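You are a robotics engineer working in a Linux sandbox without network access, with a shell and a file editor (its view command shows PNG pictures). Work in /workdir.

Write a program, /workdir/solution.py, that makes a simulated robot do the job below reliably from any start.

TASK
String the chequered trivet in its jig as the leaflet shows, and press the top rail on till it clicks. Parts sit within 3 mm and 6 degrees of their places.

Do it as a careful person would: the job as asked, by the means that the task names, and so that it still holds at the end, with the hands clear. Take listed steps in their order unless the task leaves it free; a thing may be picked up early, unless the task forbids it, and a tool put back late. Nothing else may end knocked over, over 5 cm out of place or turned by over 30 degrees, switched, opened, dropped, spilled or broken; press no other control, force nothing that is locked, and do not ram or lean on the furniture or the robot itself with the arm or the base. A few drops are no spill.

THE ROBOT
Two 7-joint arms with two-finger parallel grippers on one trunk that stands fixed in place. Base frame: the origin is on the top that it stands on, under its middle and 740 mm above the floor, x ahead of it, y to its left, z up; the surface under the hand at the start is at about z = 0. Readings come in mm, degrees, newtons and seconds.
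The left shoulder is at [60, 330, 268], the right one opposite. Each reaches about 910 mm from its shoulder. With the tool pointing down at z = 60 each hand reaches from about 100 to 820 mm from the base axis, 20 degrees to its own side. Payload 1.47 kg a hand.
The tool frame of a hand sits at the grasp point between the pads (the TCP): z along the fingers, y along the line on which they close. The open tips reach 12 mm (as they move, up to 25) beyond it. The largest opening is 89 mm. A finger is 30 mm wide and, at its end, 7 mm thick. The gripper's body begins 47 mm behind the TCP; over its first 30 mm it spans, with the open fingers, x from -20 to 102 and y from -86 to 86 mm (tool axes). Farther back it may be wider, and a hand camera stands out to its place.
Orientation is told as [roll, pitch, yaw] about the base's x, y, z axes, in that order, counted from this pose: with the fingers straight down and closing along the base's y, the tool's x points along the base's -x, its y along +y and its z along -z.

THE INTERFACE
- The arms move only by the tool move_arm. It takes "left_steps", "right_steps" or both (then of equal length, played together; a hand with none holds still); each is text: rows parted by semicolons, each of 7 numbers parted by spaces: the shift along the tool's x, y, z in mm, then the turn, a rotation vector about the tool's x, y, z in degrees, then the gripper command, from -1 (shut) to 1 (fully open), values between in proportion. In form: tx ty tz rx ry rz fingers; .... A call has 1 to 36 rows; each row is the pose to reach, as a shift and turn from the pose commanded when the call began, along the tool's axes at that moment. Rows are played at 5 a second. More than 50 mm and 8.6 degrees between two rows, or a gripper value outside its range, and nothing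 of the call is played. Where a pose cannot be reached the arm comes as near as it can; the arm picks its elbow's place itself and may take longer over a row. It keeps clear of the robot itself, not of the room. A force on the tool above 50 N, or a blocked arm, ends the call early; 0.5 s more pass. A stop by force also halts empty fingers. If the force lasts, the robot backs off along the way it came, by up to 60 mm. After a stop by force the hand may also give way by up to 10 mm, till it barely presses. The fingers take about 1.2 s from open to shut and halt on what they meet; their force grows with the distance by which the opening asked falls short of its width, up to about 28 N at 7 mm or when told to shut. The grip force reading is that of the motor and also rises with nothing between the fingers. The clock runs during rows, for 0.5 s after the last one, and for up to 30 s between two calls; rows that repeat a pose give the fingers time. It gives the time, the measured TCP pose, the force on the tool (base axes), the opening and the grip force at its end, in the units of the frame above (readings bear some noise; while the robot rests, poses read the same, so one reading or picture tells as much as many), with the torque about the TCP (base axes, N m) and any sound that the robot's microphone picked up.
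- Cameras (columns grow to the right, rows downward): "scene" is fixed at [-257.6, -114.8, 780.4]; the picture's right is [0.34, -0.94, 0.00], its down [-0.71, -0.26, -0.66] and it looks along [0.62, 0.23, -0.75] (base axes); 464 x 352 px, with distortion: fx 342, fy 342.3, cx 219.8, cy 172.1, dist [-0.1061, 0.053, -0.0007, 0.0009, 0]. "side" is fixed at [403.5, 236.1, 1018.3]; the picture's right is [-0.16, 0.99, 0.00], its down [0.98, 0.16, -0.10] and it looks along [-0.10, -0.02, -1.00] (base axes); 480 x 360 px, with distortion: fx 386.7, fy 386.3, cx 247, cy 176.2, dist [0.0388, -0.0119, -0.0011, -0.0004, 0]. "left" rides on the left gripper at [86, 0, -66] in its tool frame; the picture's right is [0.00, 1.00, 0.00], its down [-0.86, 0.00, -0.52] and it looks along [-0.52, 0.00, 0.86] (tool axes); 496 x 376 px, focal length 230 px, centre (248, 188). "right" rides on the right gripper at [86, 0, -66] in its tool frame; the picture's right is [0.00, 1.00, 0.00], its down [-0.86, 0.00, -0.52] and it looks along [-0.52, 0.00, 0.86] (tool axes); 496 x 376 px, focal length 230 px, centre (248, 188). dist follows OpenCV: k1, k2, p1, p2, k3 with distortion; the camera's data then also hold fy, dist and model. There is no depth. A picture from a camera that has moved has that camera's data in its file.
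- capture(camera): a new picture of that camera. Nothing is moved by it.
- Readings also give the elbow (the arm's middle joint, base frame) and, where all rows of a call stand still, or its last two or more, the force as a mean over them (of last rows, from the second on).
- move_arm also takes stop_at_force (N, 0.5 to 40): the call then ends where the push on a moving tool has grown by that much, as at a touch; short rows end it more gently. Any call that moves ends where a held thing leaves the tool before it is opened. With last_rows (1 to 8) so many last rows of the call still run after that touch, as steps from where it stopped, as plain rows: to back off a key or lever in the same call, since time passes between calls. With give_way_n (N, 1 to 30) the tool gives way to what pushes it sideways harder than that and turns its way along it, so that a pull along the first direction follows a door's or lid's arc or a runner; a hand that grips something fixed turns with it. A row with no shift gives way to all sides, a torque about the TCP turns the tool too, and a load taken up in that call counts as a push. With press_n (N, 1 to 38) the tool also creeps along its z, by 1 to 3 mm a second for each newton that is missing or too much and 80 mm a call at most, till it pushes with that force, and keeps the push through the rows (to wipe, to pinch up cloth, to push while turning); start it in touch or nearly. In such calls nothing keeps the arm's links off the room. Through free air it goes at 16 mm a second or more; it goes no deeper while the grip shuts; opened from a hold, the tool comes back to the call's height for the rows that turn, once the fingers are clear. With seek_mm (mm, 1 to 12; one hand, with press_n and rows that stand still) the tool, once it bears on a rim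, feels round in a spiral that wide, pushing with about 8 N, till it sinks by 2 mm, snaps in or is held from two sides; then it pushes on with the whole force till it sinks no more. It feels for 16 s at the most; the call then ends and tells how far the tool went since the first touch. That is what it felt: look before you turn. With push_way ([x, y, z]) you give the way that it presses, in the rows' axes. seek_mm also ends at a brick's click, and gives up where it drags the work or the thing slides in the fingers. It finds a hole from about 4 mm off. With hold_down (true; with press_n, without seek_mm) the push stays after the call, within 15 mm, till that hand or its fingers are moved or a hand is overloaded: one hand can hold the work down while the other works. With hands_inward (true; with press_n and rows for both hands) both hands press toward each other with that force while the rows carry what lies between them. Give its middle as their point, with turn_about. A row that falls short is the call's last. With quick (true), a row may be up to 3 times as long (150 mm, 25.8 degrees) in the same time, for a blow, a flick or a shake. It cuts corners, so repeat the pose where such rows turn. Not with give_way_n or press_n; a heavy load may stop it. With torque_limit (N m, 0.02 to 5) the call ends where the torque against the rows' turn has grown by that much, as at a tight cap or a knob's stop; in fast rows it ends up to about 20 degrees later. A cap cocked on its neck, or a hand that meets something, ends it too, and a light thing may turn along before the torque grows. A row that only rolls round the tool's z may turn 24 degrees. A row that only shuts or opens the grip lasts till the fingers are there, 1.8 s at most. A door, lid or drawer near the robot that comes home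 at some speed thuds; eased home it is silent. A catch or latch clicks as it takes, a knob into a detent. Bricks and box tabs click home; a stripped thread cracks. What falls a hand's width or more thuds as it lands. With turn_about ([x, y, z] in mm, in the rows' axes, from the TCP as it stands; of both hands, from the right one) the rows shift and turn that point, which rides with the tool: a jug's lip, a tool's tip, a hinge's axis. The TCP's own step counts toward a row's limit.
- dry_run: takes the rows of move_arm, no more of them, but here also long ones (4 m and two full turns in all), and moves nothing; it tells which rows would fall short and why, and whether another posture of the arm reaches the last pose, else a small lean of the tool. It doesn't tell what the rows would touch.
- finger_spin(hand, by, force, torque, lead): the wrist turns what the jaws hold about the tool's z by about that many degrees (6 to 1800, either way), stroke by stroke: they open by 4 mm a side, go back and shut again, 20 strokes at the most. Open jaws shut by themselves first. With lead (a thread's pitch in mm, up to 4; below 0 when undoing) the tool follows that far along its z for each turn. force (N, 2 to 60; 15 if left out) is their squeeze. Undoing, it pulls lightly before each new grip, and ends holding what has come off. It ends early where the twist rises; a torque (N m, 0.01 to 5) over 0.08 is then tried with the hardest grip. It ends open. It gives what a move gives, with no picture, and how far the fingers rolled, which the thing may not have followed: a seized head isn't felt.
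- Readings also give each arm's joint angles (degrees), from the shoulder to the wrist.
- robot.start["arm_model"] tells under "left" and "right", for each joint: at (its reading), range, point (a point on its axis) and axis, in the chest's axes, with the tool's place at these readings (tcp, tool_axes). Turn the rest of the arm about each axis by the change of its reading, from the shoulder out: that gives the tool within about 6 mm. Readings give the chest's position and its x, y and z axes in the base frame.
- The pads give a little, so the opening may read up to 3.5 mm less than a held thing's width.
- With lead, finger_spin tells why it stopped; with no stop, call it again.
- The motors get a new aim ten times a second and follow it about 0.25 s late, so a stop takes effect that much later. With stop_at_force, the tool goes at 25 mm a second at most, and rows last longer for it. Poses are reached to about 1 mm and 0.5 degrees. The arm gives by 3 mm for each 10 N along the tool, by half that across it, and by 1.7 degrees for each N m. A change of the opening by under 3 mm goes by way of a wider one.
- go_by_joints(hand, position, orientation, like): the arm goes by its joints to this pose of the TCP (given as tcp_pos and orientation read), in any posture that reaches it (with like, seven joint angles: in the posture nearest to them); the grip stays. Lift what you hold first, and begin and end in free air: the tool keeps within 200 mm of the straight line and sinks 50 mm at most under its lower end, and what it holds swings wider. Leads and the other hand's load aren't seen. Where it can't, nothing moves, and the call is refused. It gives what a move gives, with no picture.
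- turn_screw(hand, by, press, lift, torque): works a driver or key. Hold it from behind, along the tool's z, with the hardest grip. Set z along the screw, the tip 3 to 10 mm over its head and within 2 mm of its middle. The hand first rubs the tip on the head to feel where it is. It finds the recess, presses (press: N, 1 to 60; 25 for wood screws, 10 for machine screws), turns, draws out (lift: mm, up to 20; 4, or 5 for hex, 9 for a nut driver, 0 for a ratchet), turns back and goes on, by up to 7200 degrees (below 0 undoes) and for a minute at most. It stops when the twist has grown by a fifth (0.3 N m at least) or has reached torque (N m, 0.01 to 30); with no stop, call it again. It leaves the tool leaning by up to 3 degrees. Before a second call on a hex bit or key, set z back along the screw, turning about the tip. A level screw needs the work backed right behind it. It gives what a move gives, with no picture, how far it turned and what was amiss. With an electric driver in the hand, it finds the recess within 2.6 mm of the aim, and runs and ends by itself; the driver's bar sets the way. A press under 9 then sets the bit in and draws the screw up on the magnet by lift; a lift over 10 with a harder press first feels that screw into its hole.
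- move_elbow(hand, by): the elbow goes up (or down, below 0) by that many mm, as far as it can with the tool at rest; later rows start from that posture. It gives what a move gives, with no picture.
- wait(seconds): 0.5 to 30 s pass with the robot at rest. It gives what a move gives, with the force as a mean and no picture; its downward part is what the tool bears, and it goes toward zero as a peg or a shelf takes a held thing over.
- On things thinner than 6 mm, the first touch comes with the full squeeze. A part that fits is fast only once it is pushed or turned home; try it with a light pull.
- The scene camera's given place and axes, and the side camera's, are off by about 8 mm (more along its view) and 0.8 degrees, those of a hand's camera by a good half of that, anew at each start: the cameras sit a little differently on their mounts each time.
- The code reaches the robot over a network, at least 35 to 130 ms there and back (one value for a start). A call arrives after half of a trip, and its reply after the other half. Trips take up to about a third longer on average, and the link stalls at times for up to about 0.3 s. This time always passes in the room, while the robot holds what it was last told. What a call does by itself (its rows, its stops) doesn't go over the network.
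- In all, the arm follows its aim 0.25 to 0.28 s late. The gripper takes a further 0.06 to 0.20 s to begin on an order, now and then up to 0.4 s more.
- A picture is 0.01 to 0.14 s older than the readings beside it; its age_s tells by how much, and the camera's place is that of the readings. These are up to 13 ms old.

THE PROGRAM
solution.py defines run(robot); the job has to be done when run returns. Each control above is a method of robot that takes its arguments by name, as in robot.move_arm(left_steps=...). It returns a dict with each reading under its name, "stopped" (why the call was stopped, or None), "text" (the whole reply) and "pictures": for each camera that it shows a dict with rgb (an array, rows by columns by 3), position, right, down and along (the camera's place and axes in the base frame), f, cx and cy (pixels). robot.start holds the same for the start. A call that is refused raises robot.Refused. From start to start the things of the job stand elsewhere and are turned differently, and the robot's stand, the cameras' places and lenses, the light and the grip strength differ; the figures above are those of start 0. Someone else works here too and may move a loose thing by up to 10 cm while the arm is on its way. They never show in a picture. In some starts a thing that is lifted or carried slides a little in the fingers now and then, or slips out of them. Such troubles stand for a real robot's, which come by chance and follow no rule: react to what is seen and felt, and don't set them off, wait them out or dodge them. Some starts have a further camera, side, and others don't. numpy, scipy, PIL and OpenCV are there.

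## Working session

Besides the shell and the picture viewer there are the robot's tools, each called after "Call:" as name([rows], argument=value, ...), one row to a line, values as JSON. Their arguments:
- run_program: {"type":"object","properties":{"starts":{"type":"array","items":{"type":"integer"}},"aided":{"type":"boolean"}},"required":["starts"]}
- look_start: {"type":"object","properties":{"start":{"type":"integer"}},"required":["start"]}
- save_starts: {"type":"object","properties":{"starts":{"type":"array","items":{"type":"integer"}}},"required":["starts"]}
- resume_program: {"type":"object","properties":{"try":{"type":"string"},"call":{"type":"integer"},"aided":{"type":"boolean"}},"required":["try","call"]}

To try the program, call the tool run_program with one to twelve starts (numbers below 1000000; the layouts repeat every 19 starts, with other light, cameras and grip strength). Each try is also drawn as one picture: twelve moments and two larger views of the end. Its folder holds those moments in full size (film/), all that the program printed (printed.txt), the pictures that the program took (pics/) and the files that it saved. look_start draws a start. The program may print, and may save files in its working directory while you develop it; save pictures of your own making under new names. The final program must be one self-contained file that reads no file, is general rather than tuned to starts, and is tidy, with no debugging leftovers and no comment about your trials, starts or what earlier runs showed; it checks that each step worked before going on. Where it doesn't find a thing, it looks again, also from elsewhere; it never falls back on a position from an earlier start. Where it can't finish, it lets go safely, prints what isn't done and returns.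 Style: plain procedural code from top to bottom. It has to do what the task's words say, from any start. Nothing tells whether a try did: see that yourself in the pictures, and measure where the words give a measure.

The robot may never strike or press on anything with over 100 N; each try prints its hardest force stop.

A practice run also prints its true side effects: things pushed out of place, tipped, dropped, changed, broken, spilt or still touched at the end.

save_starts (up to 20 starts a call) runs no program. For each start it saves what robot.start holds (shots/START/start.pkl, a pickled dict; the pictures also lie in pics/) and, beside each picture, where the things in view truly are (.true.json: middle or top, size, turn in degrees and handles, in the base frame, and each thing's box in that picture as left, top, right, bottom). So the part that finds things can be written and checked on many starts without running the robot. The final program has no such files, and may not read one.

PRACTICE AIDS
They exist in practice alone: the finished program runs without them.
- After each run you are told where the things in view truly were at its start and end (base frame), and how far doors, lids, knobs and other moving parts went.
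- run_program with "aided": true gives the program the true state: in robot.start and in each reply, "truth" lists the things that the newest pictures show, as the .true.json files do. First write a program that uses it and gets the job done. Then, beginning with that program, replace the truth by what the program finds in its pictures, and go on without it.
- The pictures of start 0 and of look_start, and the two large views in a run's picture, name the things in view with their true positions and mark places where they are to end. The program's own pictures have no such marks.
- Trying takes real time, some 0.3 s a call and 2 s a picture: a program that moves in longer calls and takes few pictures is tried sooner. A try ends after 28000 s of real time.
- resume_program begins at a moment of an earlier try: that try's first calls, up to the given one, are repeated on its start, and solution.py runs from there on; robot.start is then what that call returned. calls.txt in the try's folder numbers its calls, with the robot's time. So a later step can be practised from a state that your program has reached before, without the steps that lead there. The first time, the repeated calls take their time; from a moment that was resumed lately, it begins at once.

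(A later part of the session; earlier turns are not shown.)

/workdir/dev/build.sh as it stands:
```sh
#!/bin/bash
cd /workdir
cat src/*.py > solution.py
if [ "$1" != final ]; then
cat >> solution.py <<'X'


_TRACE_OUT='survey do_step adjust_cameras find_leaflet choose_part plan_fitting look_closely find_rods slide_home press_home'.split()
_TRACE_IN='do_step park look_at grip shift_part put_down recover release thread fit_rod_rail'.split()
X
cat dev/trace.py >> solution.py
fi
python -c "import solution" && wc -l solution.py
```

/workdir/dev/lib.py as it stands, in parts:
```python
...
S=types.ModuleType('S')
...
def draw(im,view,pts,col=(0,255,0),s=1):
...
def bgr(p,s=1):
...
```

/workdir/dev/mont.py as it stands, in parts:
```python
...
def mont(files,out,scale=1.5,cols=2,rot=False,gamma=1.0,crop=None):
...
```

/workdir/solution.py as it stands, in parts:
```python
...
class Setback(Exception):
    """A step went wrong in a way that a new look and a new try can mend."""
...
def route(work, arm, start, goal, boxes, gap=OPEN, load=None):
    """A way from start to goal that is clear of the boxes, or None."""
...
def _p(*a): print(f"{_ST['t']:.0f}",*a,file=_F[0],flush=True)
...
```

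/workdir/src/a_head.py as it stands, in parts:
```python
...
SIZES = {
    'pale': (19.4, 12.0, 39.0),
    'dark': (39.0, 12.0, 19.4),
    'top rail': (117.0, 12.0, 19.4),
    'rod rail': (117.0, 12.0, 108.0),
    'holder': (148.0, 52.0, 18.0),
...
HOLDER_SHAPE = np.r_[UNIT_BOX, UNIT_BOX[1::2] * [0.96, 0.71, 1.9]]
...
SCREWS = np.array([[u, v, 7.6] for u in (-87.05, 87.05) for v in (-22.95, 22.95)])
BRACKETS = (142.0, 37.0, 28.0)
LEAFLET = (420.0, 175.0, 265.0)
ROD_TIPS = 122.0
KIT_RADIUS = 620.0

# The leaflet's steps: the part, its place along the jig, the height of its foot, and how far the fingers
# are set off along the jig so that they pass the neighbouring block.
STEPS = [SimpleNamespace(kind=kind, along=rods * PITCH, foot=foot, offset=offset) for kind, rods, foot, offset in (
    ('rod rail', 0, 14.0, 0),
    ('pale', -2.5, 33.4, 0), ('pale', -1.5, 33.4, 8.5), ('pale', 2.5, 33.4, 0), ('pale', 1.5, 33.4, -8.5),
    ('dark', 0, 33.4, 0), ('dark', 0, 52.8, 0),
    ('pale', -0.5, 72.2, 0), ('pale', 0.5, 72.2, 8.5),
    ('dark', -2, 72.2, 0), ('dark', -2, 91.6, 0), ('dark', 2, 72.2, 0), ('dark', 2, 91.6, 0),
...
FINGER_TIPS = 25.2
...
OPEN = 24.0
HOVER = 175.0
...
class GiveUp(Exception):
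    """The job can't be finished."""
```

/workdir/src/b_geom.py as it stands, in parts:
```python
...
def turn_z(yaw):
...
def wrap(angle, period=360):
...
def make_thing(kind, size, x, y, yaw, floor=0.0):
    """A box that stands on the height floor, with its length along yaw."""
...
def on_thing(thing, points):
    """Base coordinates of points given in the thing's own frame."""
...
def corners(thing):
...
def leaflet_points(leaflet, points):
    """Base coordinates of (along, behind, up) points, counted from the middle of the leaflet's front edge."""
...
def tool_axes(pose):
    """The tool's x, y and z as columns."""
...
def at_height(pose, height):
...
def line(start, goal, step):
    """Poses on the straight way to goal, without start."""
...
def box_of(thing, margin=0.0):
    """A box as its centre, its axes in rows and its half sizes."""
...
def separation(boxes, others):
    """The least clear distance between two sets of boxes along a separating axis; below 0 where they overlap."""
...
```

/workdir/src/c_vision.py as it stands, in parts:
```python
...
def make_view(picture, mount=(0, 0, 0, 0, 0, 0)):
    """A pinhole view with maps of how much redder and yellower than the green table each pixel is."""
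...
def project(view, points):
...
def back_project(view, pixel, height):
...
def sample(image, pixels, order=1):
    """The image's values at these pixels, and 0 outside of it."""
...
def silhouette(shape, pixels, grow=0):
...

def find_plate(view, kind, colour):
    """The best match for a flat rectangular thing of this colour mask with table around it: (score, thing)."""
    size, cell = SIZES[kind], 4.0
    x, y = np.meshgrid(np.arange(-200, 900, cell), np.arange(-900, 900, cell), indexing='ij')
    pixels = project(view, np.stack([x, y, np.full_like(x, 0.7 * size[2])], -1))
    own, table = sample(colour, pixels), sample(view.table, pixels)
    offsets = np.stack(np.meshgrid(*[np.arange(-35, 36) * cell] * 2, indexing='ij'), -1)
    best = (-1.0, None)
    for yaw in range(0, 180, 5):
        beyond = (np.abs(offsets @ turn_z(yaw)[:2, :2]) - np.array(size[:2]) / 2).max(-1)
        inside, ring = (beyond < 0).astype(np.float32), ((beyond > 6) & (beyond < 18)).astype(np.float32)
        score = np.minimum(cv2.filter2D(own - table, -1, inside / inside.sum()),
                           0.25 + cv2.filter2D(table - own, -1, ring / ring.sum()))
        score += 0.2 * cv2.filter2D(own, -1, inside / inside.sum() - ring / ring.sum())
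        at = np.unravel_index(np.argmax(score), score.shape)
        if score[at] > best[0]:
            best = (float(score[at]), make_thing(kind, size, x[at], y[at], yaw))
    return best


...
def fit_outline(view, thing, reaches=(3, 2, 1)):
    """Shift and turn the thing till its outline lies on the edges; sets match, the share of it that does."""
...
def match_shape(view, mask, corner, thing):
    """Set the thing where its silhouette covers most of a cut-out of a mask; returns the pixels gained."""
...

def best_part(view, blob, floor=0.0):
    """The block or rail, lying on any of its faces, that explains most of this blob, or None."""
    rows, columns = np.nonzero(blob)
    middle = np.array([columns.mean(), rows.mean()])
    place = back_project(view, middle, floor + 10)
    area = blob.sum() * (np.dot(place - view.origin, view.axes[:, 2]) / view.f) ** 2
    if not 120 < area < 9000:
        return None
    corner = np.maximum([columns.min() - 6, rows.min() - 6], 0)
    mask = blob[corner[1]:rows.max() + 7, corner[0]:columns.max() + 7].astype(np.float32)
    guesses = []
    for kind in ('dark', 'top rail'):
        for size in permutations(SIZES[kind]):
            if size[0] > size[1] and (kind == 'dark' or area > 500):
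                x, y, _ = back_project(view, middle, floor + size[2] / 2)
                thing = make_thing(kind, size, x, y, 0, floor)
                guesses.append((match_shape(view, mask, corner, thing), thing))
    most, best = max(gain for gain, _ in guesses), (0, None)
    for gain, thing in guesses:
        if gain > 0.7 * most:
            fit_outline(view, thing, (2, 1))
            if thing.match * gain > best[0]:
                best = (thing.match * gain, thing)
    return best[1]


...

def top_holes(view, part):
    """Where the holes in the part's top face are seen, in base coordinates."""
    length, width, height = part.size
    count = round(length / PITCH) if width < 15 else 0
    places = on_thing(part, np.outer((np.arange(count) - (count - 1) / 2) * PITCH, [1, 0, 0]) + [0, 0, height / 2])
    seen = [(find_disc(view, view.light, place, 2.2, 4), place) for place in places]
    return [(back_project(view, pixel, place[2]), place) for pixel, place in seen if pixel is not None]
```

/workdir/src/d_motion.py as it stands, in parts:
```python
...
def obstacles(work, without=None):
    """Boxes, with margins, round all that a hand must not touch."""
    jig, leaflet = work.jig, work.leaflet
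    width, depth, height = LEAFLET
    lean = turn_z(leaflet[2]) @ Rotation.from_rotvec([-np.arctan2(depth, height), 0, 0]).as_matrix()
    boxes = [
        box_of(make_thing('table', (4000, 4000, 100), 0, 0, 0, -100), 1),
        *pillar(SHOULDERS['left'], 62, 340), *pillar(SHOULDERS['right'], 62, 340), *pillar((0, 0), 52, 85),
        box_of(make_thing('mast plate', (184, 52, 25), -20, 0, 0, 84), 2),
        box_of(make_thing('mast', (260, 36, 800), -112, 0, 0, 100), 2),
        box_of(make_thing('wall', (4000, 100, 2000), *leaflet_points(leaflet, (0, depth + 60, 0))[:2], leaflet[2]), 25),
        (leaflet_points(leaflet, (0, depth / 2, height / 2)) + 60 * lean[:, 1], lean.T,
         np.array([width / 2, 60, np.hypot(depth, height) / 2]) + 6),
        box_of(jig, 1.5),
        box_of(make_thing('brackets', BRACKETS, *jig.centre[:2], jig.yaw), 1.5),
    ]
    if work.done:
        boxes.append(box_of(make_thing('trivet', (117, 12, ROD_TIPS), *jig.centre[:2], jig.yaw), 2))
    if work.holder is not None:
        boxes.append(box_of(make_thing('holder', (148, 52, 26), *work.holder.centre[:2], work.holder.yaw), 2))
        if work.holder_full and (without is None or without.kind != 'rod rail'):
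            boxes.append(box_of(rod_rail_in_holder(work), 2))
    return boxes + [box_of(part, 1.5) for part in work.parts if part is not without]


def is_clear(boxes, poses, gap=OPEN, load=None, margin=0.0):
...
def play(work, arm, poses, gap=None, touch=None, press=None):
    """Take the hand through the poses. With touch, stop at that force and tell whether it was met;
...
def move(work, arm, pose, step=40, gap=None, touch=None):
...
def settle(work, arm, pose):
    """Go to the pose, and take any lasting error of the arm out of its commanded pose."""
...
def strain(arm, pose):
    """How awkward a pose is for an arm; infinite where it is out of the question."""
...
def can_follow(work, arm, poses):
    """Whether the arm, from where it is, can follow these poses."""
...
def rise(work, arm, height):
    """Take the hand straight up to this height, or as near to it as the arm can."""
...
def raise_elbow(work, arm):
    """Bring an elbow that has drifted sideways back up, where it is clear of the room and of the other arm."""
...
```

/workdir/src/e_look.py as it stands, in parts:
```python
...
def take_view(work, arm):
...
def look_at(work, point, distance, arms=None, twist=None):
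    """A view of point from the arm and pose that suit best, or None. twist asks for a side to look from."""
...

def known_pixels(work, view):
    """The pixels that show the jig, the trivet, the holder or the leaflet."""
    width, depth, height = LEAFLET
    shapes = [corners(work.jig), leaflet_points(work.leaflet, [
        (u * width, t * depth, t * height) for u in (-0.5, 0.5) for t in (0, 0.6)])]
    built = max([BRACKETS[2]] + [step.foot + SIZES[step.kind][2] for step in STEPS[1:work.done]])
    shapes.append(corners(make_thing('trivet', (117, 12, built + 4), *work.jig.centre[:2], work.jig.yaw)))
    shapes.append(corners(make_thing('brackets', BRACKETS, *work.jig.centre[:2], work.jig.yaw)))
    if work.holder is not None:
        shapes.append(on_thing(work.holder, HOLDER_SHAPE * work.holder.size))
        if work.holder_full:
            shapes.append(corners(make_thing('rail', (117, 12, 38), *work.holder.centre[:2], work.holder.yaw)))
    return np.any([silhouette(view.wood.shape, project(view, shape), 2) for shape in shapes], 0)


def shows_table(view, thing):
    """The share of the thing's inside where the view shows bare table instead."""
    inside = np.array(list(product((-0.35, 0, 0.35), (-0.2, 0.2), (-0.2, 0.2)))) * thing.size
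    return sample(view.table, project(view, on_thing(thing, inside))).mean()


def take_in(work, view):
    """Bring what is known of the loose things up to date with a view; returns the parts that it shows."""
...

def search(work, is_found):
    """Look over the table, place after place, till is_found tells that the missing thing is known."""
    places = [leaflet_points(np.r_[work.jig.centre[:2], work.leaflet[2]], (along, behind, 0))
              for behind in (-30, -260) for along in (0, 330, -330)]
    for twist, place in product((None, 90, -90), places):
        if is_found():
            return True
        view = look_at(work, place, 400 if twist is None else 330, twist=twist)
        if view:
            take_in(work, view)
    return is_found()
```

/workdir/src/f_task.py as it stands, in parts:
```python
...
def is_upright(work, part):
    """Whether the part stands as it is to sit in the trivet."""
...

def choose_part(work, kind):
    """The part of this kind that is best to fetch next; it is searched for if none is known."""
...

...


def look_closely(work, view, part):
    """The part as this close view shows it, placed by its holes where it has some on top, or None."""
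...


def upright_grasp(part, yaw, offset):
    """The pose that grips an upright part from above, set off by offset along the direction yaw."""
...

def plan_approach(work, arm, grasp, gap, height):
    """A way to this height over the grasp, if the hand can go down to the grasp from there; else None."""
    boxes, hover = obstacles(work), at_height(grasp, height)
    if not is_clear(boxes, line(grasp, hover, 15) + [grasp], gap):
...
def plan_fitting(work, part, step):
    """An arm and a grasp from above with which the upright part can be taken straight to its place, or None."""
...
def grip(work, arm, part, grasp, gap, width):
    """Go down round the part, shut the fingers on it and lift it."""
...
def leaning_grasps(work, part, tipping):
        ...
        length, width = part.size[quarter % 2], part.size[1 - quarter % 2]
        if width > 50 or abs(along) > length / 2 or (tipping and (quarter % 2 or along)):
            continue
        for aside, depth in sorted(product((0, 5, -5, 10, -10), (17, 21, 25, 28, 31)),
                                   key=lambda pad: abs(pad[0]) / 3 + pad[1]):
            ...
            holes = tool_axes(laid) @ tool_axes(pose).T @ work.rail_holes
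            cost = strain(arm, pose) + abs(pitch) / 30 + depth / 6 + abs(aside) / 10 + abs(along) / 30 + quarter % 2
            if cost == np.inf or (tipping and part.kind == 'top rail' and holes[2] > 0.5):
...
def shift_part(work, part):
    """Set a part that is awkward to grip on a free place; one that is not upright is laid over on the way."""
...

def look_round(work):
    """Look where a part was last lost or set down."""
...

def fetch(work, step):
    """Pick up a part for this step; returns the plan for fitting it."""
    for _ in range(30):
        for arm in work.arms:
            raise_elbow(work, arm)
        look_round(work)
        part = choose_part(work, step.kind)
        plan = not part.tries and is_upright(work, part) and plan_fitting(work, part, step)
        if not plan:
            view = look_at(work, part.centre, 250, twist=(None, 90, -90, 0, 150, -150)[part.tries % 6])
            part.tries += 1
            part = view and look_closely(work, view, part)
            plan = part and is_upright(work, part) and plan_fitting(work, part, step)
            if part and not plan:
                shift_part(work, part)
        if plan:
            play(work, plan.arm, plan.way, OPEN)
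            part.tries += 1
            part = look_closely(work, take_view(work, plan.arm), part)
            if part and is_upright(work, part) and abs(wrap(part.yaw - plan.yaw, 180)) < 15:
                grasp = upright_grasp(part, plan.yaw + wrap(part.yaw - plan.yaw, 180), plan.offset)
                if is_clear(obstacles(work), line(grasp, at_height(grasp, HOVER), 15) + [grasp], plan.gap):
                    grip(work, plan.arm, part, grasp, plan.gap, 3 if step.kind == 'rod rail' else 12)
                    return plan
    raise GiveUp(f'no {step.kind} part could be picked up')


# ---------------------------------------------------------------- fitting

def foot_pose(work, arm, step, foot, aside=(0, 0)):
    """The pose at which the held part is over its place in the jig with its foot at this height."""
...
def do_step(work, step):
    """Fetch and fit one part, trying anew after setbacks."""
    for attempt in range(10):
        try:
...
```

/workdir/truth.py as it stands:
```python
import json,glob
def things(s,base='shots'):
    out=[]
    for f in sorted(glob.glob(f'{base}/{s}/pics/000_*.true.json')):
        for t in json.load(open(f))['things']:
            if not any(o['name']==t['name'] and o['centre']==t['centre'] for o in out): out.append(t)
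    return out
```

View /tmp/m.png

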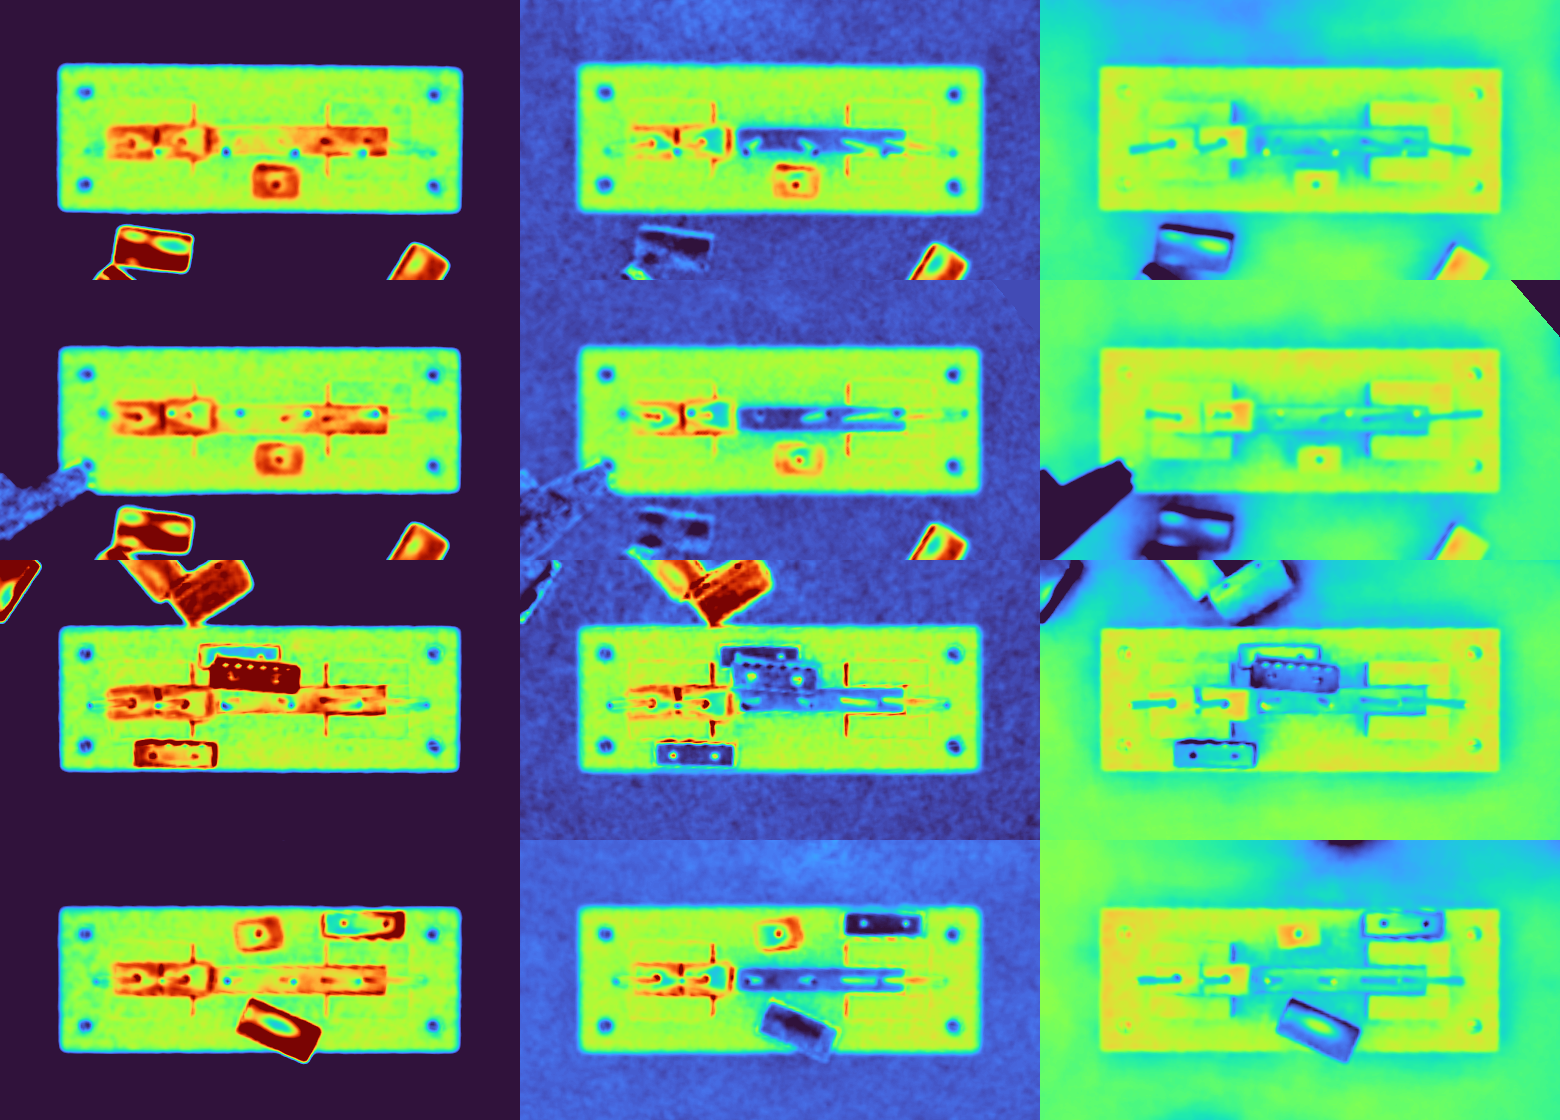

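```bash
cd /workdir && python - <<'X'
def sub(f,a,b):
    s=open(f).read(); assert s.count(a)==1,(f,a,s.count(a)); open(f,'w').write(s.replace(a,b))
A='src/a_head.py';C='src/c_vision.py';D='src/d_motion.py';E='src/e_look.py'; F='src/f_task.py'
sub(D,"""        box_of(make_thing('brackets', BRACKETS, *jig.centre[:2], jig.yaw), 1.5),
""","""        *[box_of(make_thing('bracket', BRACKET, *on_thing(jig, (u, 0, 0))[:2], jig.yaw), 1.5) for u in (-52, 52)],
""")
sub(A,"BRACKETS = (142.0, 37.0, 28.0)","BRACKET = (38.0, 37.0, 28.0)")
s=open(E).read()
a=s.index('def known_pixels'); b=s.index('def shows_table')
s=s[:a]+'''def trivet_pixels(work, view):
    """The pixels that show the parts fitted so far."""
    shapes = [make_thing(step.kind, np.add(SIZES[step.kind if number else 'top rail'], (1, 3, 3)),
                         *on_thing(work.jig, (step.along, 0, 0))[:2], work.jig.yaw, step.foot)
              for number, step in enumerate(STEPS[:work.done])]
    return pixels_of(view, map(corners, shapes))


def known_pixels(work, view):
    """The pixels that show the jig, the trivet, the holder or the leaflet."""
    width, depth, height = LEAFLET
    shapes = [corners(work.jig), corners(make_thing('brackets', (142, *BRACKET[1:]), *work.jig.centre[:2], work.jig.yaw)),
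              leaflet_points(work.leaflet, [(u * width, t * depth, t * height) for u in (-0.5, 0.5) for t in (0, 0.6)])]
    if work.holder is not None:
        shapes.append(on_thing(work.holder, HOLDER_SHAPE * work.holder.size))
        if work.holder_full:
            shapes.append(corners(make_thing('rail', (117, 12, 38), *work.holder.centre[:2], work.holder.yaw)))
    return pixels_of(view, shapes) | trivet_pixels(work, view)


def find_strays(work, view, base):
    """Rough places of wooden things that are no known part and lie on base: the jig, the holder or None, the table."""
    if base is None:
        odd, floor = view.wood & ~known_pixels(work, view), 0.0
    else:
        top, floor = pixels_of(view, [corners(base)], 0), base.size[2]
        if (top & view.wood).sum() < 500:
            return []
        red, yellow = [image - np.median(image[top & view.wood]) for image in (view.red, view.yellow)]
        odd = top & ((red > 0.05) | ((red > -0.1) & (np.abs(yellow) > 0.12)))
    odd = ndimage.binary_fill_holes(odd & ~trivet_pixels(work, view))
    odd &= ~pixels_of(view, [corners(part) for part in work.parts if part.doubt < 3000])
    strays = []
    for blob in blobs_of(ndimage.binary_opening(odd, iterations=2)):
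        place, area, steepness = measure_blob(view, blob, floor + 15)
        near = np.linalg.norm(place - work.jig.centre) < STRAY_RADIUS
        if near and 110 < area < 4000 and steepness > 0.85 and (floor or on_table(view, blob)):
            strays.append((area, make_thing('stray', (16, 16, 12), *place[:2], 0, floor)))
    return [stray for _, stray in sorted(strays, key=lambda item: -item[0])]


'''+s[b:]
a=s.index('def search(')
s=s[:a].rstrip()+'\n'
open(E,'w').write(s)
sub(A,"KIT_RADIUS = 620.0\n","KIT_RADIUS = 620.0\nSTRAY_RADIUS = 480.0\n")

sub(C,'''def find_plate(view''','''def pixels_of(view, shapes, grow=2):
    """The pixels that show any of these convex shapes, each given by its corners."""
    mask = np.zeros(view.wood.shape, bool)
    for shape in shapes:
        mask |= silhouette(mask.shape, project(view, shape), grow)
    return mask


def blobs_of(mask):
    labels, _ = ndimage.label(mask)
    return [labels == number for number in np.flatnonzero(np.bincount(labels.ravel()) > 20) if number]


def measure_blob(view, blob, height):
    """The blob's place at this height, its area in square mm, and the sine of the angle at which it is seen."""
    place = back_project(view, np.mean(np.nonzero(blob), 1)[::-1], height)
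    ray = place - view.origin
    return place, blob.sum() * (ray @ view.axes[:, 2] / view.f) ** 2, -ray[2] / np.linalg.norm(ray)


def on_table(view, blob):
    rim = ndimage.binary_dilation(blob, iterations=4) & ~ndimage.binary_dilation(blob, iterations=2)
    return view.table[rim].mean() > 0.3


def find_plate(view''')
s=open(C).read()
a=s.index('def best_part'); b=s.index('def top_holes')
s=s[:a]+'''def best_part(view, blob, area):
    """The block or rail, lying on any of its faces, that explains most of this blob, or None."""
    rows, columns = np.nonzero(blob)
    corner = np.maximum([columns.min() - 6, rows.min() - 6], 0)
    mask = blob[corner[1]:rows.max() + 7, corner[0]:columns.max() + 7].astype(np.float32)
    guesses = []
    for kind in ('dark', 'top rail'):
        for size in permutations(SIZES[kind]):
            if size[0] > size[1] and (kind == 'dark' or area > 500):
                thing = make_thing(kind, size, *measure_blob(view, blob, size[2] / 2)[0][:2], 0)
                guesses.append((match_shape(view, mask, corner, thing), thing))
    most, best = max(gain for gain, _ in guesses), (0, None)
    for gain, thing in guesses:
        if gain > 0.7 * most:
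            fit_outline(view, thing, (2, 1))
            if thing.match * gain > best[0]:
                best = (thing.match * gain, thing)
    return best[1]


def find_parts(view, hidden, jig):
    """The loose parts that this view shows outside of the hidden pixels."""
    parts, blobs = [], blobs_of(view.wood & ~hidden)
    while blobs:
        blob = blobs.pop()
        place, area, steepness = measure_blob(view, blob, 10)
        likely = 120 < area < 9000 and steepness > 0.5 and np.linalg.norm(place - jig.centre) < KIT_RADIUS
        part = likely and on_table(view, blob) and best_part(view, blob, area)
        if not part or part.match < 0.45:
            continue
        own, wider, widest = [pixels_of(view, [corners(part)], grow) for grow in (0, 3, 4)]
        if not (blob & own).any():
            continue
        part.yellow = np.percentile(view.yellow[blob & own], 70)
        if part.kind == 'dark' and part.yellow > 0.19:
            part.kind = 'pale'
        whole = view.table[widest & ~wider].mean() * sample(np.ones(blob.shape), project(view, corners(part)), 0).mean()
        part.doubt = np.linalg.norm(view.origin - place) / steepness ** 2 / (part.match * whole ** 2 + 1e-3) ** 3
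        parts.append(part)
        blobs += blobs_of(blob & ~pixels_of(view, [corners(part)]))
    return parts


'''+s[b:]
open(C,'w').write(s)

s=open(F).read()
a=s.index('def choose_part'); b=s.index('def look_closely')
choose=s[a:b]; s=s[:a]+s[b:]
a=s.index('def look_round'); b=s.index('# ---------------------------------------------------------------- fitting')
s=s[:a]+'''def drag(work, thing):
    """Lay the fingertips on a thing that can't be gripped where it lies, and draw it toward free room."""
    boxes, floor = obstacles(work, thing), thing.centre[2] - thing.size[2] / 2
    ways = [np.outer((0, 15, 30, 45, 60), turn_z(heading)[:, 0]) for heading in range(0, 360, 15)]
    way = max(ways, key=lambda way: sum(
        min(25, separation([(np.r_[place[:2], floor + 8], np.eye(3), np.full(3, 3.0))], boxes[1:]))
        for place in thing.centre + way))
    choices = []
    for arm, turn, pitch, aside in product(work.arms, range(0, 360, 30), (0, 8, -8, 15, -15), (0, 6, -6, 12, -12)):
        low = np.r_[thing.centre[:2], floor + 8, 0, pitch, work.jig.yaw + turn]
        low[:3] -= tool_axes(low) @ [aside, 0, FINGER_TIPS]
        choices.append((strain(arm, low) + abs(pitch) / 8 + abs(aside) / 5 + arm.parked, arm, low))
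    choices = (choice for choice in sorted(choices, key=lambda choice: choice[0]) if choice[0] < np.inf
               and is_clear(boxes, [choice[2] + np.r_[shift, 0, 0, 0] for shift in way], 4))
    for _, arm, low in islice(choices, 25):
        approach = plan_approach(work, arm, low, 4, HOVER, thing)
        if approach and can_follow(work, arm, approach + [low, low + np.r_[way[-1], 0, 0, 0]]):
            play(work, arm, approach, 4)
            settle(work, arm, at_height(low, low[2] + 50))
            work.parts, work.lost_at = [part for part in work.parts if part is not thing], thing.centre + way[2]
            if move(work, arm, low, 1.5, touch=3):
                play(work, arm, line(arm.pose, arm.pose + np.r_[way[-1], 0, 0, 0], 5), press=3)
            rise(work, arm, HOVER)
            return True
    return False


def inspect(work, place, distance, bases, twist=None):
    """Look at a place, and draw what lies there astray on one of the bases onto the free table."""
    for _ in range(4):
        view = look_at(work, np.r_[place[:2], 0], distance, twist=twist)
        if view is None:
            return
        take_in(work, view)
        if not any(drag(work, stray) for base in bases for stray in find_strays(work, view, base)[:2]):
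            return
        place, distance, work.lost_at = work.lost_at, 300, None


def look_round(work):
    """Look where a part was last lost or set down."""
    if work.lost_at is not None:
        place, work.lost_at = work.lost_at, None
        for part in work.parts:
            part.doubt *= 2
        inspect(work, place, 300, [work.jig])


def search(work, is_found):
    """Look over the table, place after place and ever more thoroughly, till is_found tells of the missing part."""
    places = [leaflet_points(np.r_[work.jig.centre[:2], work.leaflet[2]], (along, behind, 0))
              for behind in (0, -230) for along in (0, 300, -300)]
    for thoroughness, twist in enumerate((None, 90, -90, 0)):
        for place in places:
            if is_found():
                return True
            bases = [work.jig, None] + [work.holder] * (work.holder is not None and not work.holder_full)
            inspect(work, place, 330 if thoroughness else 400, bases[:max(1, thoroughness)], twist)
    return is_found()


'''+choose+'''def fetch(work, step):
    """Pick up a part for this step; returns the plan for fitting it."""
    for _ in range(30):
        for arm in work.arms:
            raise_elbow(work, arm)
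        look_round(work)
        part = choose_part(work, step.kind)
        if part.tries > 4 and step.kind != 'rod rail' and drag(work, part):
            continue
        plan = not part.tries and is_upright(work, part) and plan_fitting(work, part, step)
        if not plan:
            view = look_at(work, part.centre, 250, twist=(None, 90, -90, 0, 150, -150)[part.tries % 6])
            part.tries += 1
            part = view and look_closely(work, view, part)
            plan = part and is_upright(work, part) and plan_fitting(work, part, step)
            if part and not plan:
                shift_part(work, part)
        if plan:
            play(work, plan.arm, plan.way, OPEN)
            part.tries += 1
            part = look_closely(work, take_view(work, plan.arm), part)
            if part and is_upright(work, part) and abs(wrap(part.yaw - plan.yaw, 180)) < 15:
                grasp = upright_grasp(part, plan.yaw + wrap(part.yaw - plan.yaw, 180), plan.offset)
                if is_clear(obstacles(work), line(grasp, at_height(grasp, HOVER), 15) + [grasp], plan.gap):
                    grip(work, plan.arm, part, grasp, plan.gap, 3 if step.kind == 'rod rail' else 12)
                    return plan
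    raise GiveUp(f'no {step.kind} part could be picked up')


'''+s[b:]
open(F,'w').write(s)
sub(F,'''def plan_approach(work, arm, grasp, gap, height):''','''def plan_approach(work, arm, grasp, gap, height, without=None):''')
sub(F,'''    boxes, hover = obstacles(work), at_height(grasp, height)''','''    boxes, hover = obstacles(work, without), at_height(grasp, height)''')
sub(F,'''        if width > 50 or abs(along) > length / 2 or (tipping and (quarter % 2 or along)):
            continue
''','''        if width > 50 or abs(along) > (0 if tipping else length / 2):
            continue
        detour = 3 * (abs(length - SIZES[part.kind][2]) > 1) if tipping else quarter % 2
''')
sub(F,"abs(aside) / 10 + abs(along) / 30 + quarter % 2","abs(aside) / 10 + abs(along) / 30 + detour")
sub(F,"""    for attempt in range(10):""","""    for attempt in range(12):""")
sub('dev/build.sh',"recover release thread","recover release drag inspect thread")
sub('dev/build.sh',"slide_home press_home'","slide_home press_home find_strays'")
X
dev/build.sh; python - <<'X'
import sys; sys.path.insert(0,'/workdir/dev')
from lib import *
from types import SimpleNamespace as N
import time
for s in (1,10,11):
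    V=pickle.load(open(f'/workdir/runs/020_start{s}/views.pkl','rb'))
    for k,p,m,T,jig,holder,leaf,done in V:
        v=S.make_view(p,m)
        w=N(jig=jig,holder=holder,leaflet=leaf,done=done,holder_full=False,parts=[])
        S.take_in(w,v)
        f=lambda L:[tuple(((x.centre-jig.centre)@S.turn_z(jig.yaw))[:2].round().astype(int).tolist()) for x in L]
        tr=[N(centre=np.array(t['centre'])) for t in T if 'block' in t['name'] and 15<t['centre'][2]<50 and 8<abs(((np.array(t['centre'])-jig.centre)@S.turn_z(jig.yaw))[1])<40 and np.linalg.norm(t['centre']-jig.centre)<105]
        print(s,k,'jig',f(S.find_strays(w,v,jig)),'true',f(tr),'table',f(S.find_strays(w,v,None)),'holder',f(S.find_strays(w,v,holder)))
X
```

```text
1381 solution.py
1 0 jig [] true [] table [(-26, -148)] holder []
1 0 jig [] true [] table [(-26, -148), (-51, 73)] holder []
1 0 jig [] true [] table [(-55, 72), (-5, -97)] holder []
1 1 jig [] true [] table [(-26, -149), (97, 65)] holder []
1 1 jig [] true [] table [(-26, -149), (-51, 74)] holder []
1 1 jig [] true [] table [] holder []
1 2 jig [] true [] table [(-26, -148), (97, 65)] holder []
1 2 jig [] true [] table [(-26, -149), (-50, 74)] holder []
1 2 jig [] true [] table [] holder []
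1 3 jig [] true [] table [(-26, -149), (97, 65)] holder []
1 3 jig [] true [] table [(-25, -149), (-51, 73)] holder []
1 3 jig [] true [] table [] holder []
1 4 jig [(8, 19)] true [(7, 17)] table [(-25, -149), (-55, 71)] holder []
1 4 jig [(8, 19)] true [(7, 17)] table [(-25, -149)] holder []
1 4 jig [(7, 19)] true [(7, 17)] table [(153, -41), (101, 54)] holder []
1 5 jig [(8, 18)] true [(7, 17)] table [(8, -140), (-55, 71), (-27, -150)] holder []
1 5 jig [(7, 20)] true [(7, 17)] table [(-27, -149), (-4, -133)] holder []
1 5 jig [(7, 19)] true [(7, 17)] table [(8, -140), (153, -42)] holder []
1 6 jig [(9, 19)] true [(7, 17)] table [(9, -140), (-55, 71), (-27, -149)] holder []
1 6 jig [(7, 19)] true [(7, 17)] table [(-27, -150), (-4, -134)] holder []
1 6 jig [(7, 19)] true [(7, 17)] table [(9, -140), (153, -42), (71, 81)] holder []
1 7 jig [(8, 19)] true [(7, 17)] table [(-59, 63), (8, -140), (-27, -149)] holder []
1 7 jig [(7, 19)] true [(7, 17)] table [(-66, 79), (-27, -150), (-3, -135)] holder []
1 7 jig [(7, 19)] true [(7, 17)] table [(-59, 67), (8, -140), (153, -41), (71, 82)] holder []
10 0 jig [] true [] table [] holder []
10 0 jig [] true [] table [] holder []
10 0 jig [] true [] table [(45, 139), (-13, 129)] holder []
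10 1 jig [] true [] table [] holder []
10 1 jig [] true [] table [(-95, 61)] holder []
10 1 jig [] true [] table [(45, 140), (-14, 129)] holder []
10 2 jig [] true [] table [] holder []
10 2 jig [] true [] table [] holder []
10 2 jig [] true [] table [(-14, 128)] holder []
10 3 jig [(-9, -20)] true [(-9, -20)] table [] holder []
10 3 jig [(-8, -19)] true [(-9, -20)] table [] holder []
10 3 jig [(-10, -20)] true [(-9, -20)] table [(-14, 128)] holder []
10 4 jig [(-8, -20), (-43, -29)] true [(-41, -30), (-9, -20)] table [] holder []
10 4 jig [(-9, -20), (-44, -29)] true [(-41, -30), (-9, -20)] table [(-17, 127)] holder []
10 4 jig [(-9, -21), (-42, -29)] true [(-41, -30), (-9, -20)] table [(-116, -60), (-49, -41)] holder []
10 5 jig [(-5, -17), (-44, -29)] true [(-41, -30), (-2, -12), (-9, -20)] table [] holder []
10 5 jig [(-6, -17), (-44, -29)] true [(-41, -30), (-2, -12), (-9, -20)] table [] holder []
10 5 jig [(-6, -18), (-43, -29)] true [(-41, -30), (-2, -12), (-9, -20)] table [(-49, -42)] holder []
10 6 jig [(-6, -17)] true [(-2, -12), (-9, -20)] table [(-22, -56)] holder []
10 6 jig [(-6, -17)] true [(-2, -12), (-9, -20)] table [(-39, -63)] holder []
10 6 jig [(-7, -18)] true [(-2, -12), (-9, -20)] table [(-23, -56), (-116, -60)] holder []
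10 7 jig [(-5, -18), (-39, 26)] true [(-2, -12), (-9, -20), (-40, 26)] table [(-22, -56)] holder []
10 7 jig [(-40, 25), (-7, -17)] true [(-2, -12), (-9, -20), (-40, 26)] table [(-39, -62)] holder []
10 7 jig [(-7, -18), (-40, 24)] true [(-2, -12), (-9, -20), (-40, 26)] table [(-22, -56), (-117, -59)] holder []
11 0 jig [(-1, -21)] true [(-1, -20)] table [] holder []
11 0 jig [(-1, -22)] true [(-1, -20)] table [(55, -108), (-128, 62)] holder []
11 0 jig [(-1, -22)] true [(-1, -20)] table [(25, -89)] holder []
11 1 jig [(8, 23), (-1, -22)] true [(8, 25), (-1, -20)] table [] holder []
11 1 jig [(8, 24), (-1, -22)] true [(8, 25), (-1, -20)] table [(55, -108), (-128, 62)] holder []
11 1 jig [(8, 24), (-1, -22)] true [(8, 25), (-1, -20)] table [(25, -89)] holder []
11 2 jig [(8, 23), (-1, -22)] true [(8, 25), (-1, -20)] table [] holder []
11 2 jig [(8, 23), (-1, -22)] true [(8, 25), (-1, -20)] table [(56, -109), (-128, 62)] holder []
11 2 jig [(8, 23), (-1, -22)] true [(8, 25), (-1, -20)] table [(26, -89)] holder []
11 3 jig [(8, 23), (48, -26), (-1, -22)] true [(48, -26), (8, 25), (-1, -20)] table [] holder []
11 3 jig [(8, 24), (49, -26), (-1, -21)] true [(48, -26), (8, 25), (-1, -20)] table [(56, -109)] holder []
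11 3 jig [(8, 23), (49, -26), (-1, -22)] true [(48, -26), (8, 25), (-1, -20)] table [(26, -89)] holder []
11 4 jig [(8, 23), (48, -26), (-1, -22)] true [(48, -26), (8, 25), (-1, -20)] table [] holder []
11 4 jig [(8, 24), (49, -26), (-1, -21)] true [(48, -26), (8, 25), (-1, -20)] table [(55, -108)] holder []
11 4 jig [(8, 24), (49, -26), (0, -21)] true [(48, -26), (8, 25), (-1, -20)] table [(25, -88), (-17, 124)] holder []
11 5 jig [(8, 23), (49, -26), (-1, -22)] true [(48, -26), (8, 24), (-1, -20)] table [(-30, 107)] holder []
11 5 jig [(8, 23), (49, -26), (-1, -21)] true [(48, -26), (8, 24), (-1, -20)] table [(55, -108), (-30, 107)] holder []
11 5 jig [(8, 23), (48, -26), (-1, -22)] true [(48, -26), (8, 24), (-1, -20)] table [(-23, 117), (25, -89)] holder []
11 7 jig [(8, 23), (48, -26), (-1, -22)] true [(48, -26), (8, 24), (-1, -20)] table [(-22, 124)] holder []
11 7 jig [(9, 23), (49, -26), (-1, -22)] true [(48, -26), (8, 24), (-1, -20)] table [(55, -108), (-30, 110)] holder []
11 7 jig [(8, 23), (49, -26), (-1, -22)] true [(48, -26), (8, 24), (-1, -20)] table [(-22, 119), (25, -89)] holder []
```

```bash
cd /workdir && cat > dev/t_drop.py <<'X'
import sys; sys.path.insert(0,'/workdir/dev')
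from lib import *
from types import SimpleNamespace as N
rows=[];ims=[]
for s in (1,10,11):
    V=pickle.load(open(f'/workdir/runs/020_start{s}/views.pkl','rb'))
    seen=set()
    for n,(k,p,m,T,jig,holder,leaf,done) in enumerate(V):
        v=S.make_view(p,m)
        w=N(jig=jig,holder=holder,leaflet=leaf,done=done,holder_full=False,parts=[])
        P=S.take_in(w,v)
        for t in T:
            c=np.array(t['centre'],float)
            if ('block' not in t['name'] and 'top' not in t['name']) or c[2]>19.9: continue
            px=S.project(v,c); st=(v.origin-c)[2]/np.linalg.norm(v.origin-c)
            key=(n%3,tuple(c))
            if st<0.85 or not (25<px[0]<470 and 25<px[1]<250) or key in seen: continue
            seen.add(key)
            q=min(P,key=lambda q:np.linalg.norm((q.centre-c)[:2]),default=None)
            e=np.linalg.norm((q.centre-c)[:2]) if q else 99
            good=e<2.5 and abs(q.centre[2]-c[2])<1.5 and q.kind[:3] in t['name']
            rows.append((good,q.doubt if e<15 else -1))
            if not good or q.doubt>3000:
                K=5; im=bgr(p,K)
                if e<25: draw(im,v,S.corners(q),(0,255,0),K)
                x,y=(px*K).astype(int); im=cv2.copyMakeBorder(im,150,150,150,150,0)[y+20:y+280,x+20:x+280].copy()
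                cv2.putText(im,f"{s}/{n} {t['name'][6:10]} z{c[2]:.0f}",(2,14),0,.5,(0,255,255),1)
                if e<25: cv2.putText(im,f"{q.kind} z{q.centre[2]:.0f} e{e:.1f} m{q.match:.2f} d{q.doubt:.0f}",(2,250),0,.45,(0,255,255),1)
                ims.append(im)
print(len(rows),sum(g for g,d in rows),sum(g and d<3000 for g,d in rows),sum((not g) and 0<d<3000 for g,d in rows),len(ims))
mont(ims[:35],'/tmp/m.png',1,7)
X
python dev/t_drop.py
```

```text
70 46 34 9 36
```

View /tmp/m.png

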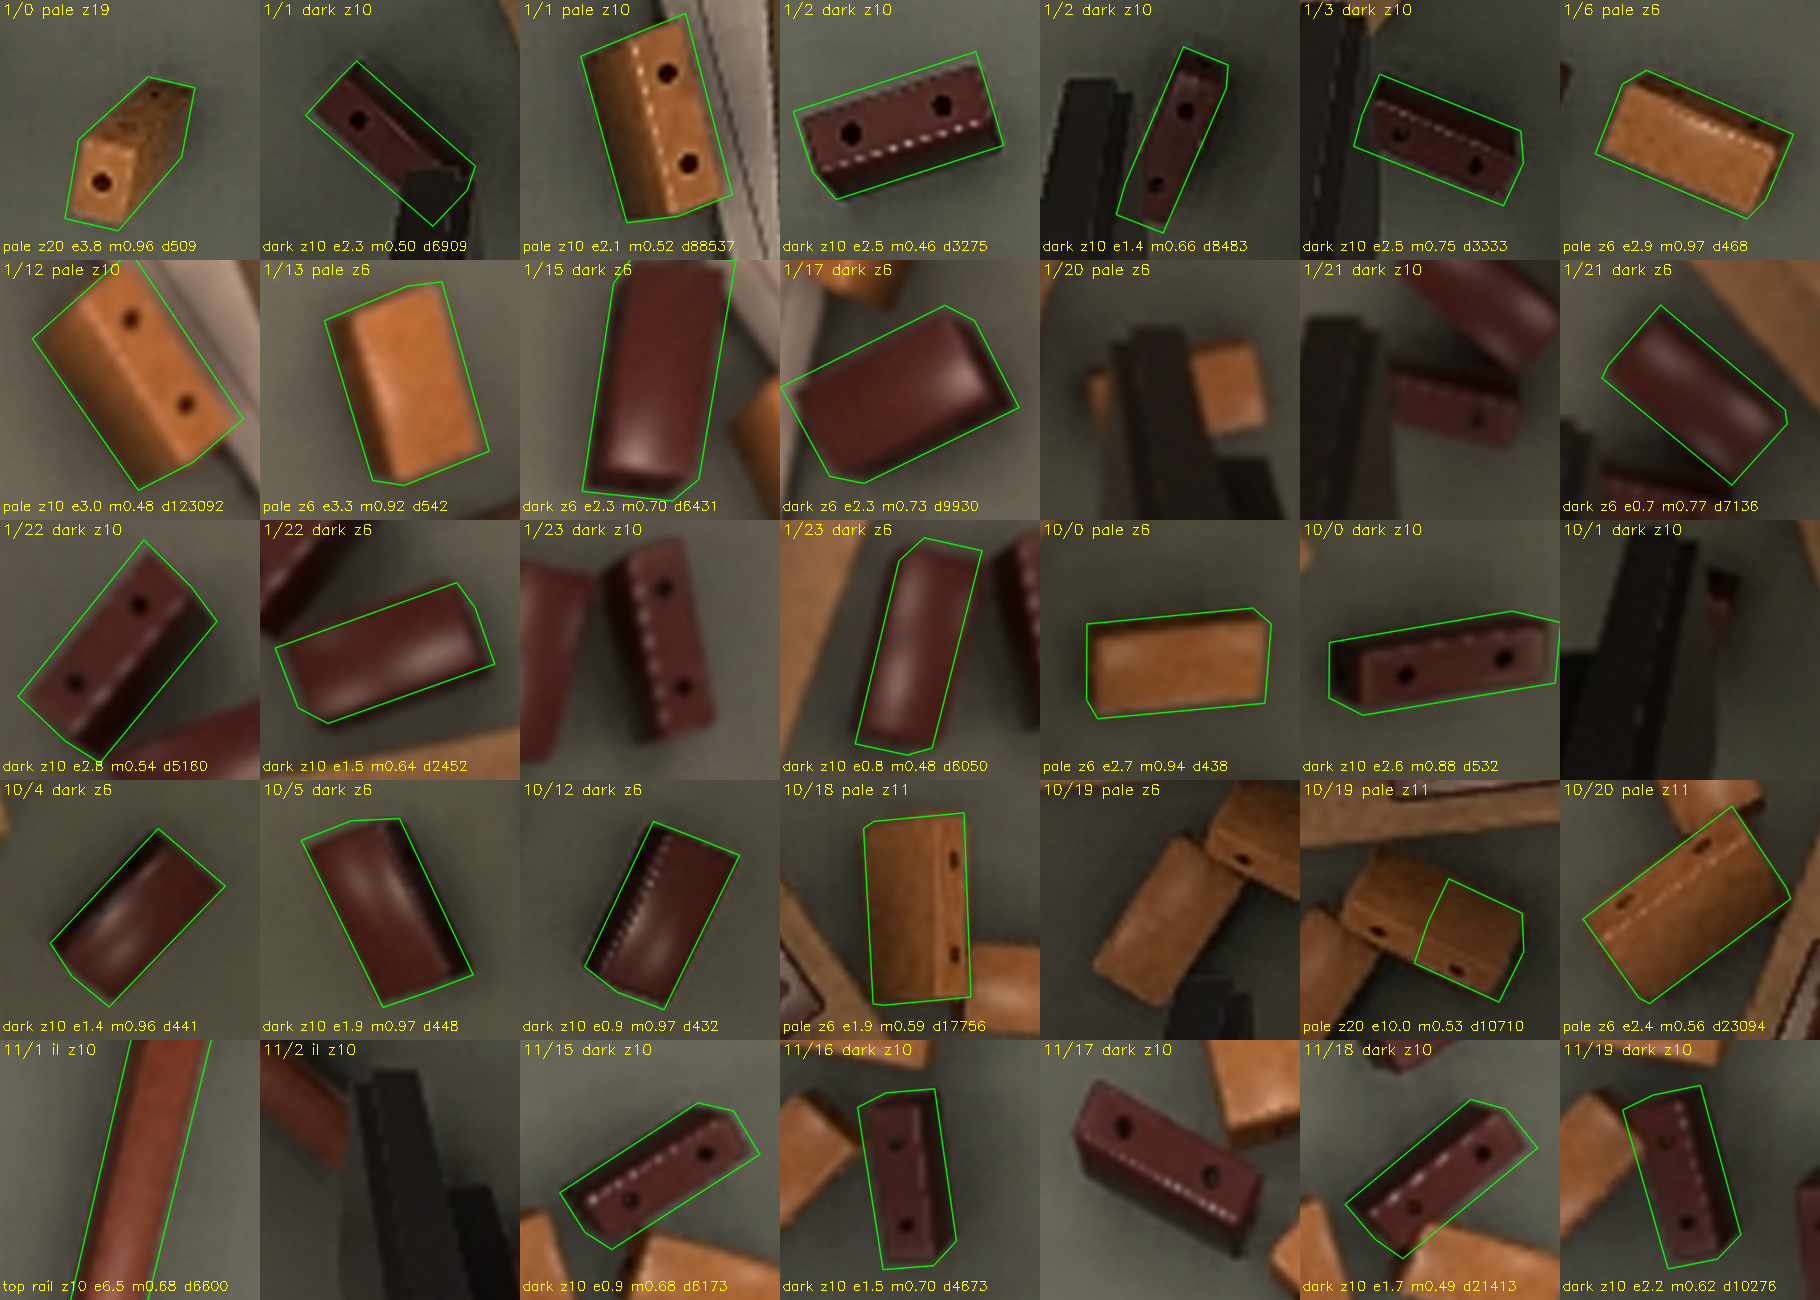

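```bash
cd /workdir && python - <<'X'
def sub(f,a,b):
    s=open(f).read(); assert s.count(a)==1,(f,a,s.count(a)); open(f,'w').write(s.replace(a,b))
C='src/c_vision.py'
sub(C,'''            fit_outline(view, thing, (2, 1))
            if thing.match * gain > best[0]:
                best = (thing.match * gain, thing)
''','''            score = gain * fit_outline(view, thing, (2, 1)).match
            if thing.kind == 'dark' and thing.size[1] < 15 and np.linalg.norm(thing.centre - view.origin) < 320:
                score *= 1.25 if top_holes(view, thing) else 0.8
            if score > best[0]:
                best = (score, thing)
''')
s=open(C).read()
a=s.index('def top_holes'); th=s[a:].rstrip()+'\n\n\n'; s=s[:a].rstrip()+'\n'
s=s.replace('def best_part(',th+'def best_part(')
open(C,'w').write(s)
X
sed -i 's/good=e<2.5/good=e<4/; s/if not good or q.doubt>3000/if not good and e<15/' dev/t_drop.py; python dev/t_drop.py
cat > dev/exp_slip.py <<'X'

# ---- experiment: let go of the part now and then on the way, to practise the recovery
_carry=carry; _rng=[None]; _drops=[0]
def carry(work, arm, goal):
    if _rng[0] is None: _rng[0]=np.random.default_rng(int(abs(work.jig.centre[1])*1000))
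    r=_rng[0]; step=STEPS[work.done]
    fitting=goal[2]>140 and np.linalg.norm((goal-np.r_[work.jig.centre,0,0,0])[:2])<70
    p={'rod rail':_P_ROD,'top rail':0.8}.get(step.kind,0.3)
    if fitting and getattr(step,'dropped',0)<1 and r.random()<p:
        step.dropped=1
        way=route(work, arm, arm.pose, goal, obstacles(work), arm.width, arm.load)
        n=len(way) if r.random()<0.4 else r.integers(1,len(way)+1)
        play(work,arm,way[:n]); _p('DROP',step.kind,n,len(way))
        play(work,arm,[arm.pose],arm.width+6)
        arm.load=None; play(work,arm,[arm.pose]*2,0); work.lost_at=arm.measured[:3]
        work.robot.capture(camera='scene')
        _p('landed',*[f"{t['name'].replace('large ','')[:4]}{[int(v) for v in t['centre']]}y{t['yaw']:.0f}t{t['tilt']}" for t in _ST['truth'] if t['tilt']>3 and t['tilt']<177 or (np.hypot(*(np.array(t['centre'])-arm.pose[:3])[:2])<60 and t['centre'][2]<40)])
        raise Setback('the part slipped out of the fingers')
    _carry(work,arm,goal)
_P_ROD=0
X
dev/build.sh; cat dev/exp_slip.py >> solution.py; python -c "import solution"; grep -n "rail_holes" src/*.py
```

```text
70 54 40 3 8
1383 solution.py
src/f_task.py:7:    upside_down = part.kind == 'top rail' and work.rail_holes[2] > 0.5
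src/f_task.py:29:            work.rail_holes = np.array([0.0, 0.0, 1.0])
src/f_task.py:173:            holes = tool_axes(laid) @ tool_axes(pose).T @ work.rail_holes
src/f_task.py:201:                    work.rail_holes = tool_axes(pose) @ tool_axes(grasp).T @ work.rail_holes
src/f_task.py:460:                           done=0, heard='', lost_at=None, rail_holes=np.zeros(3))
```

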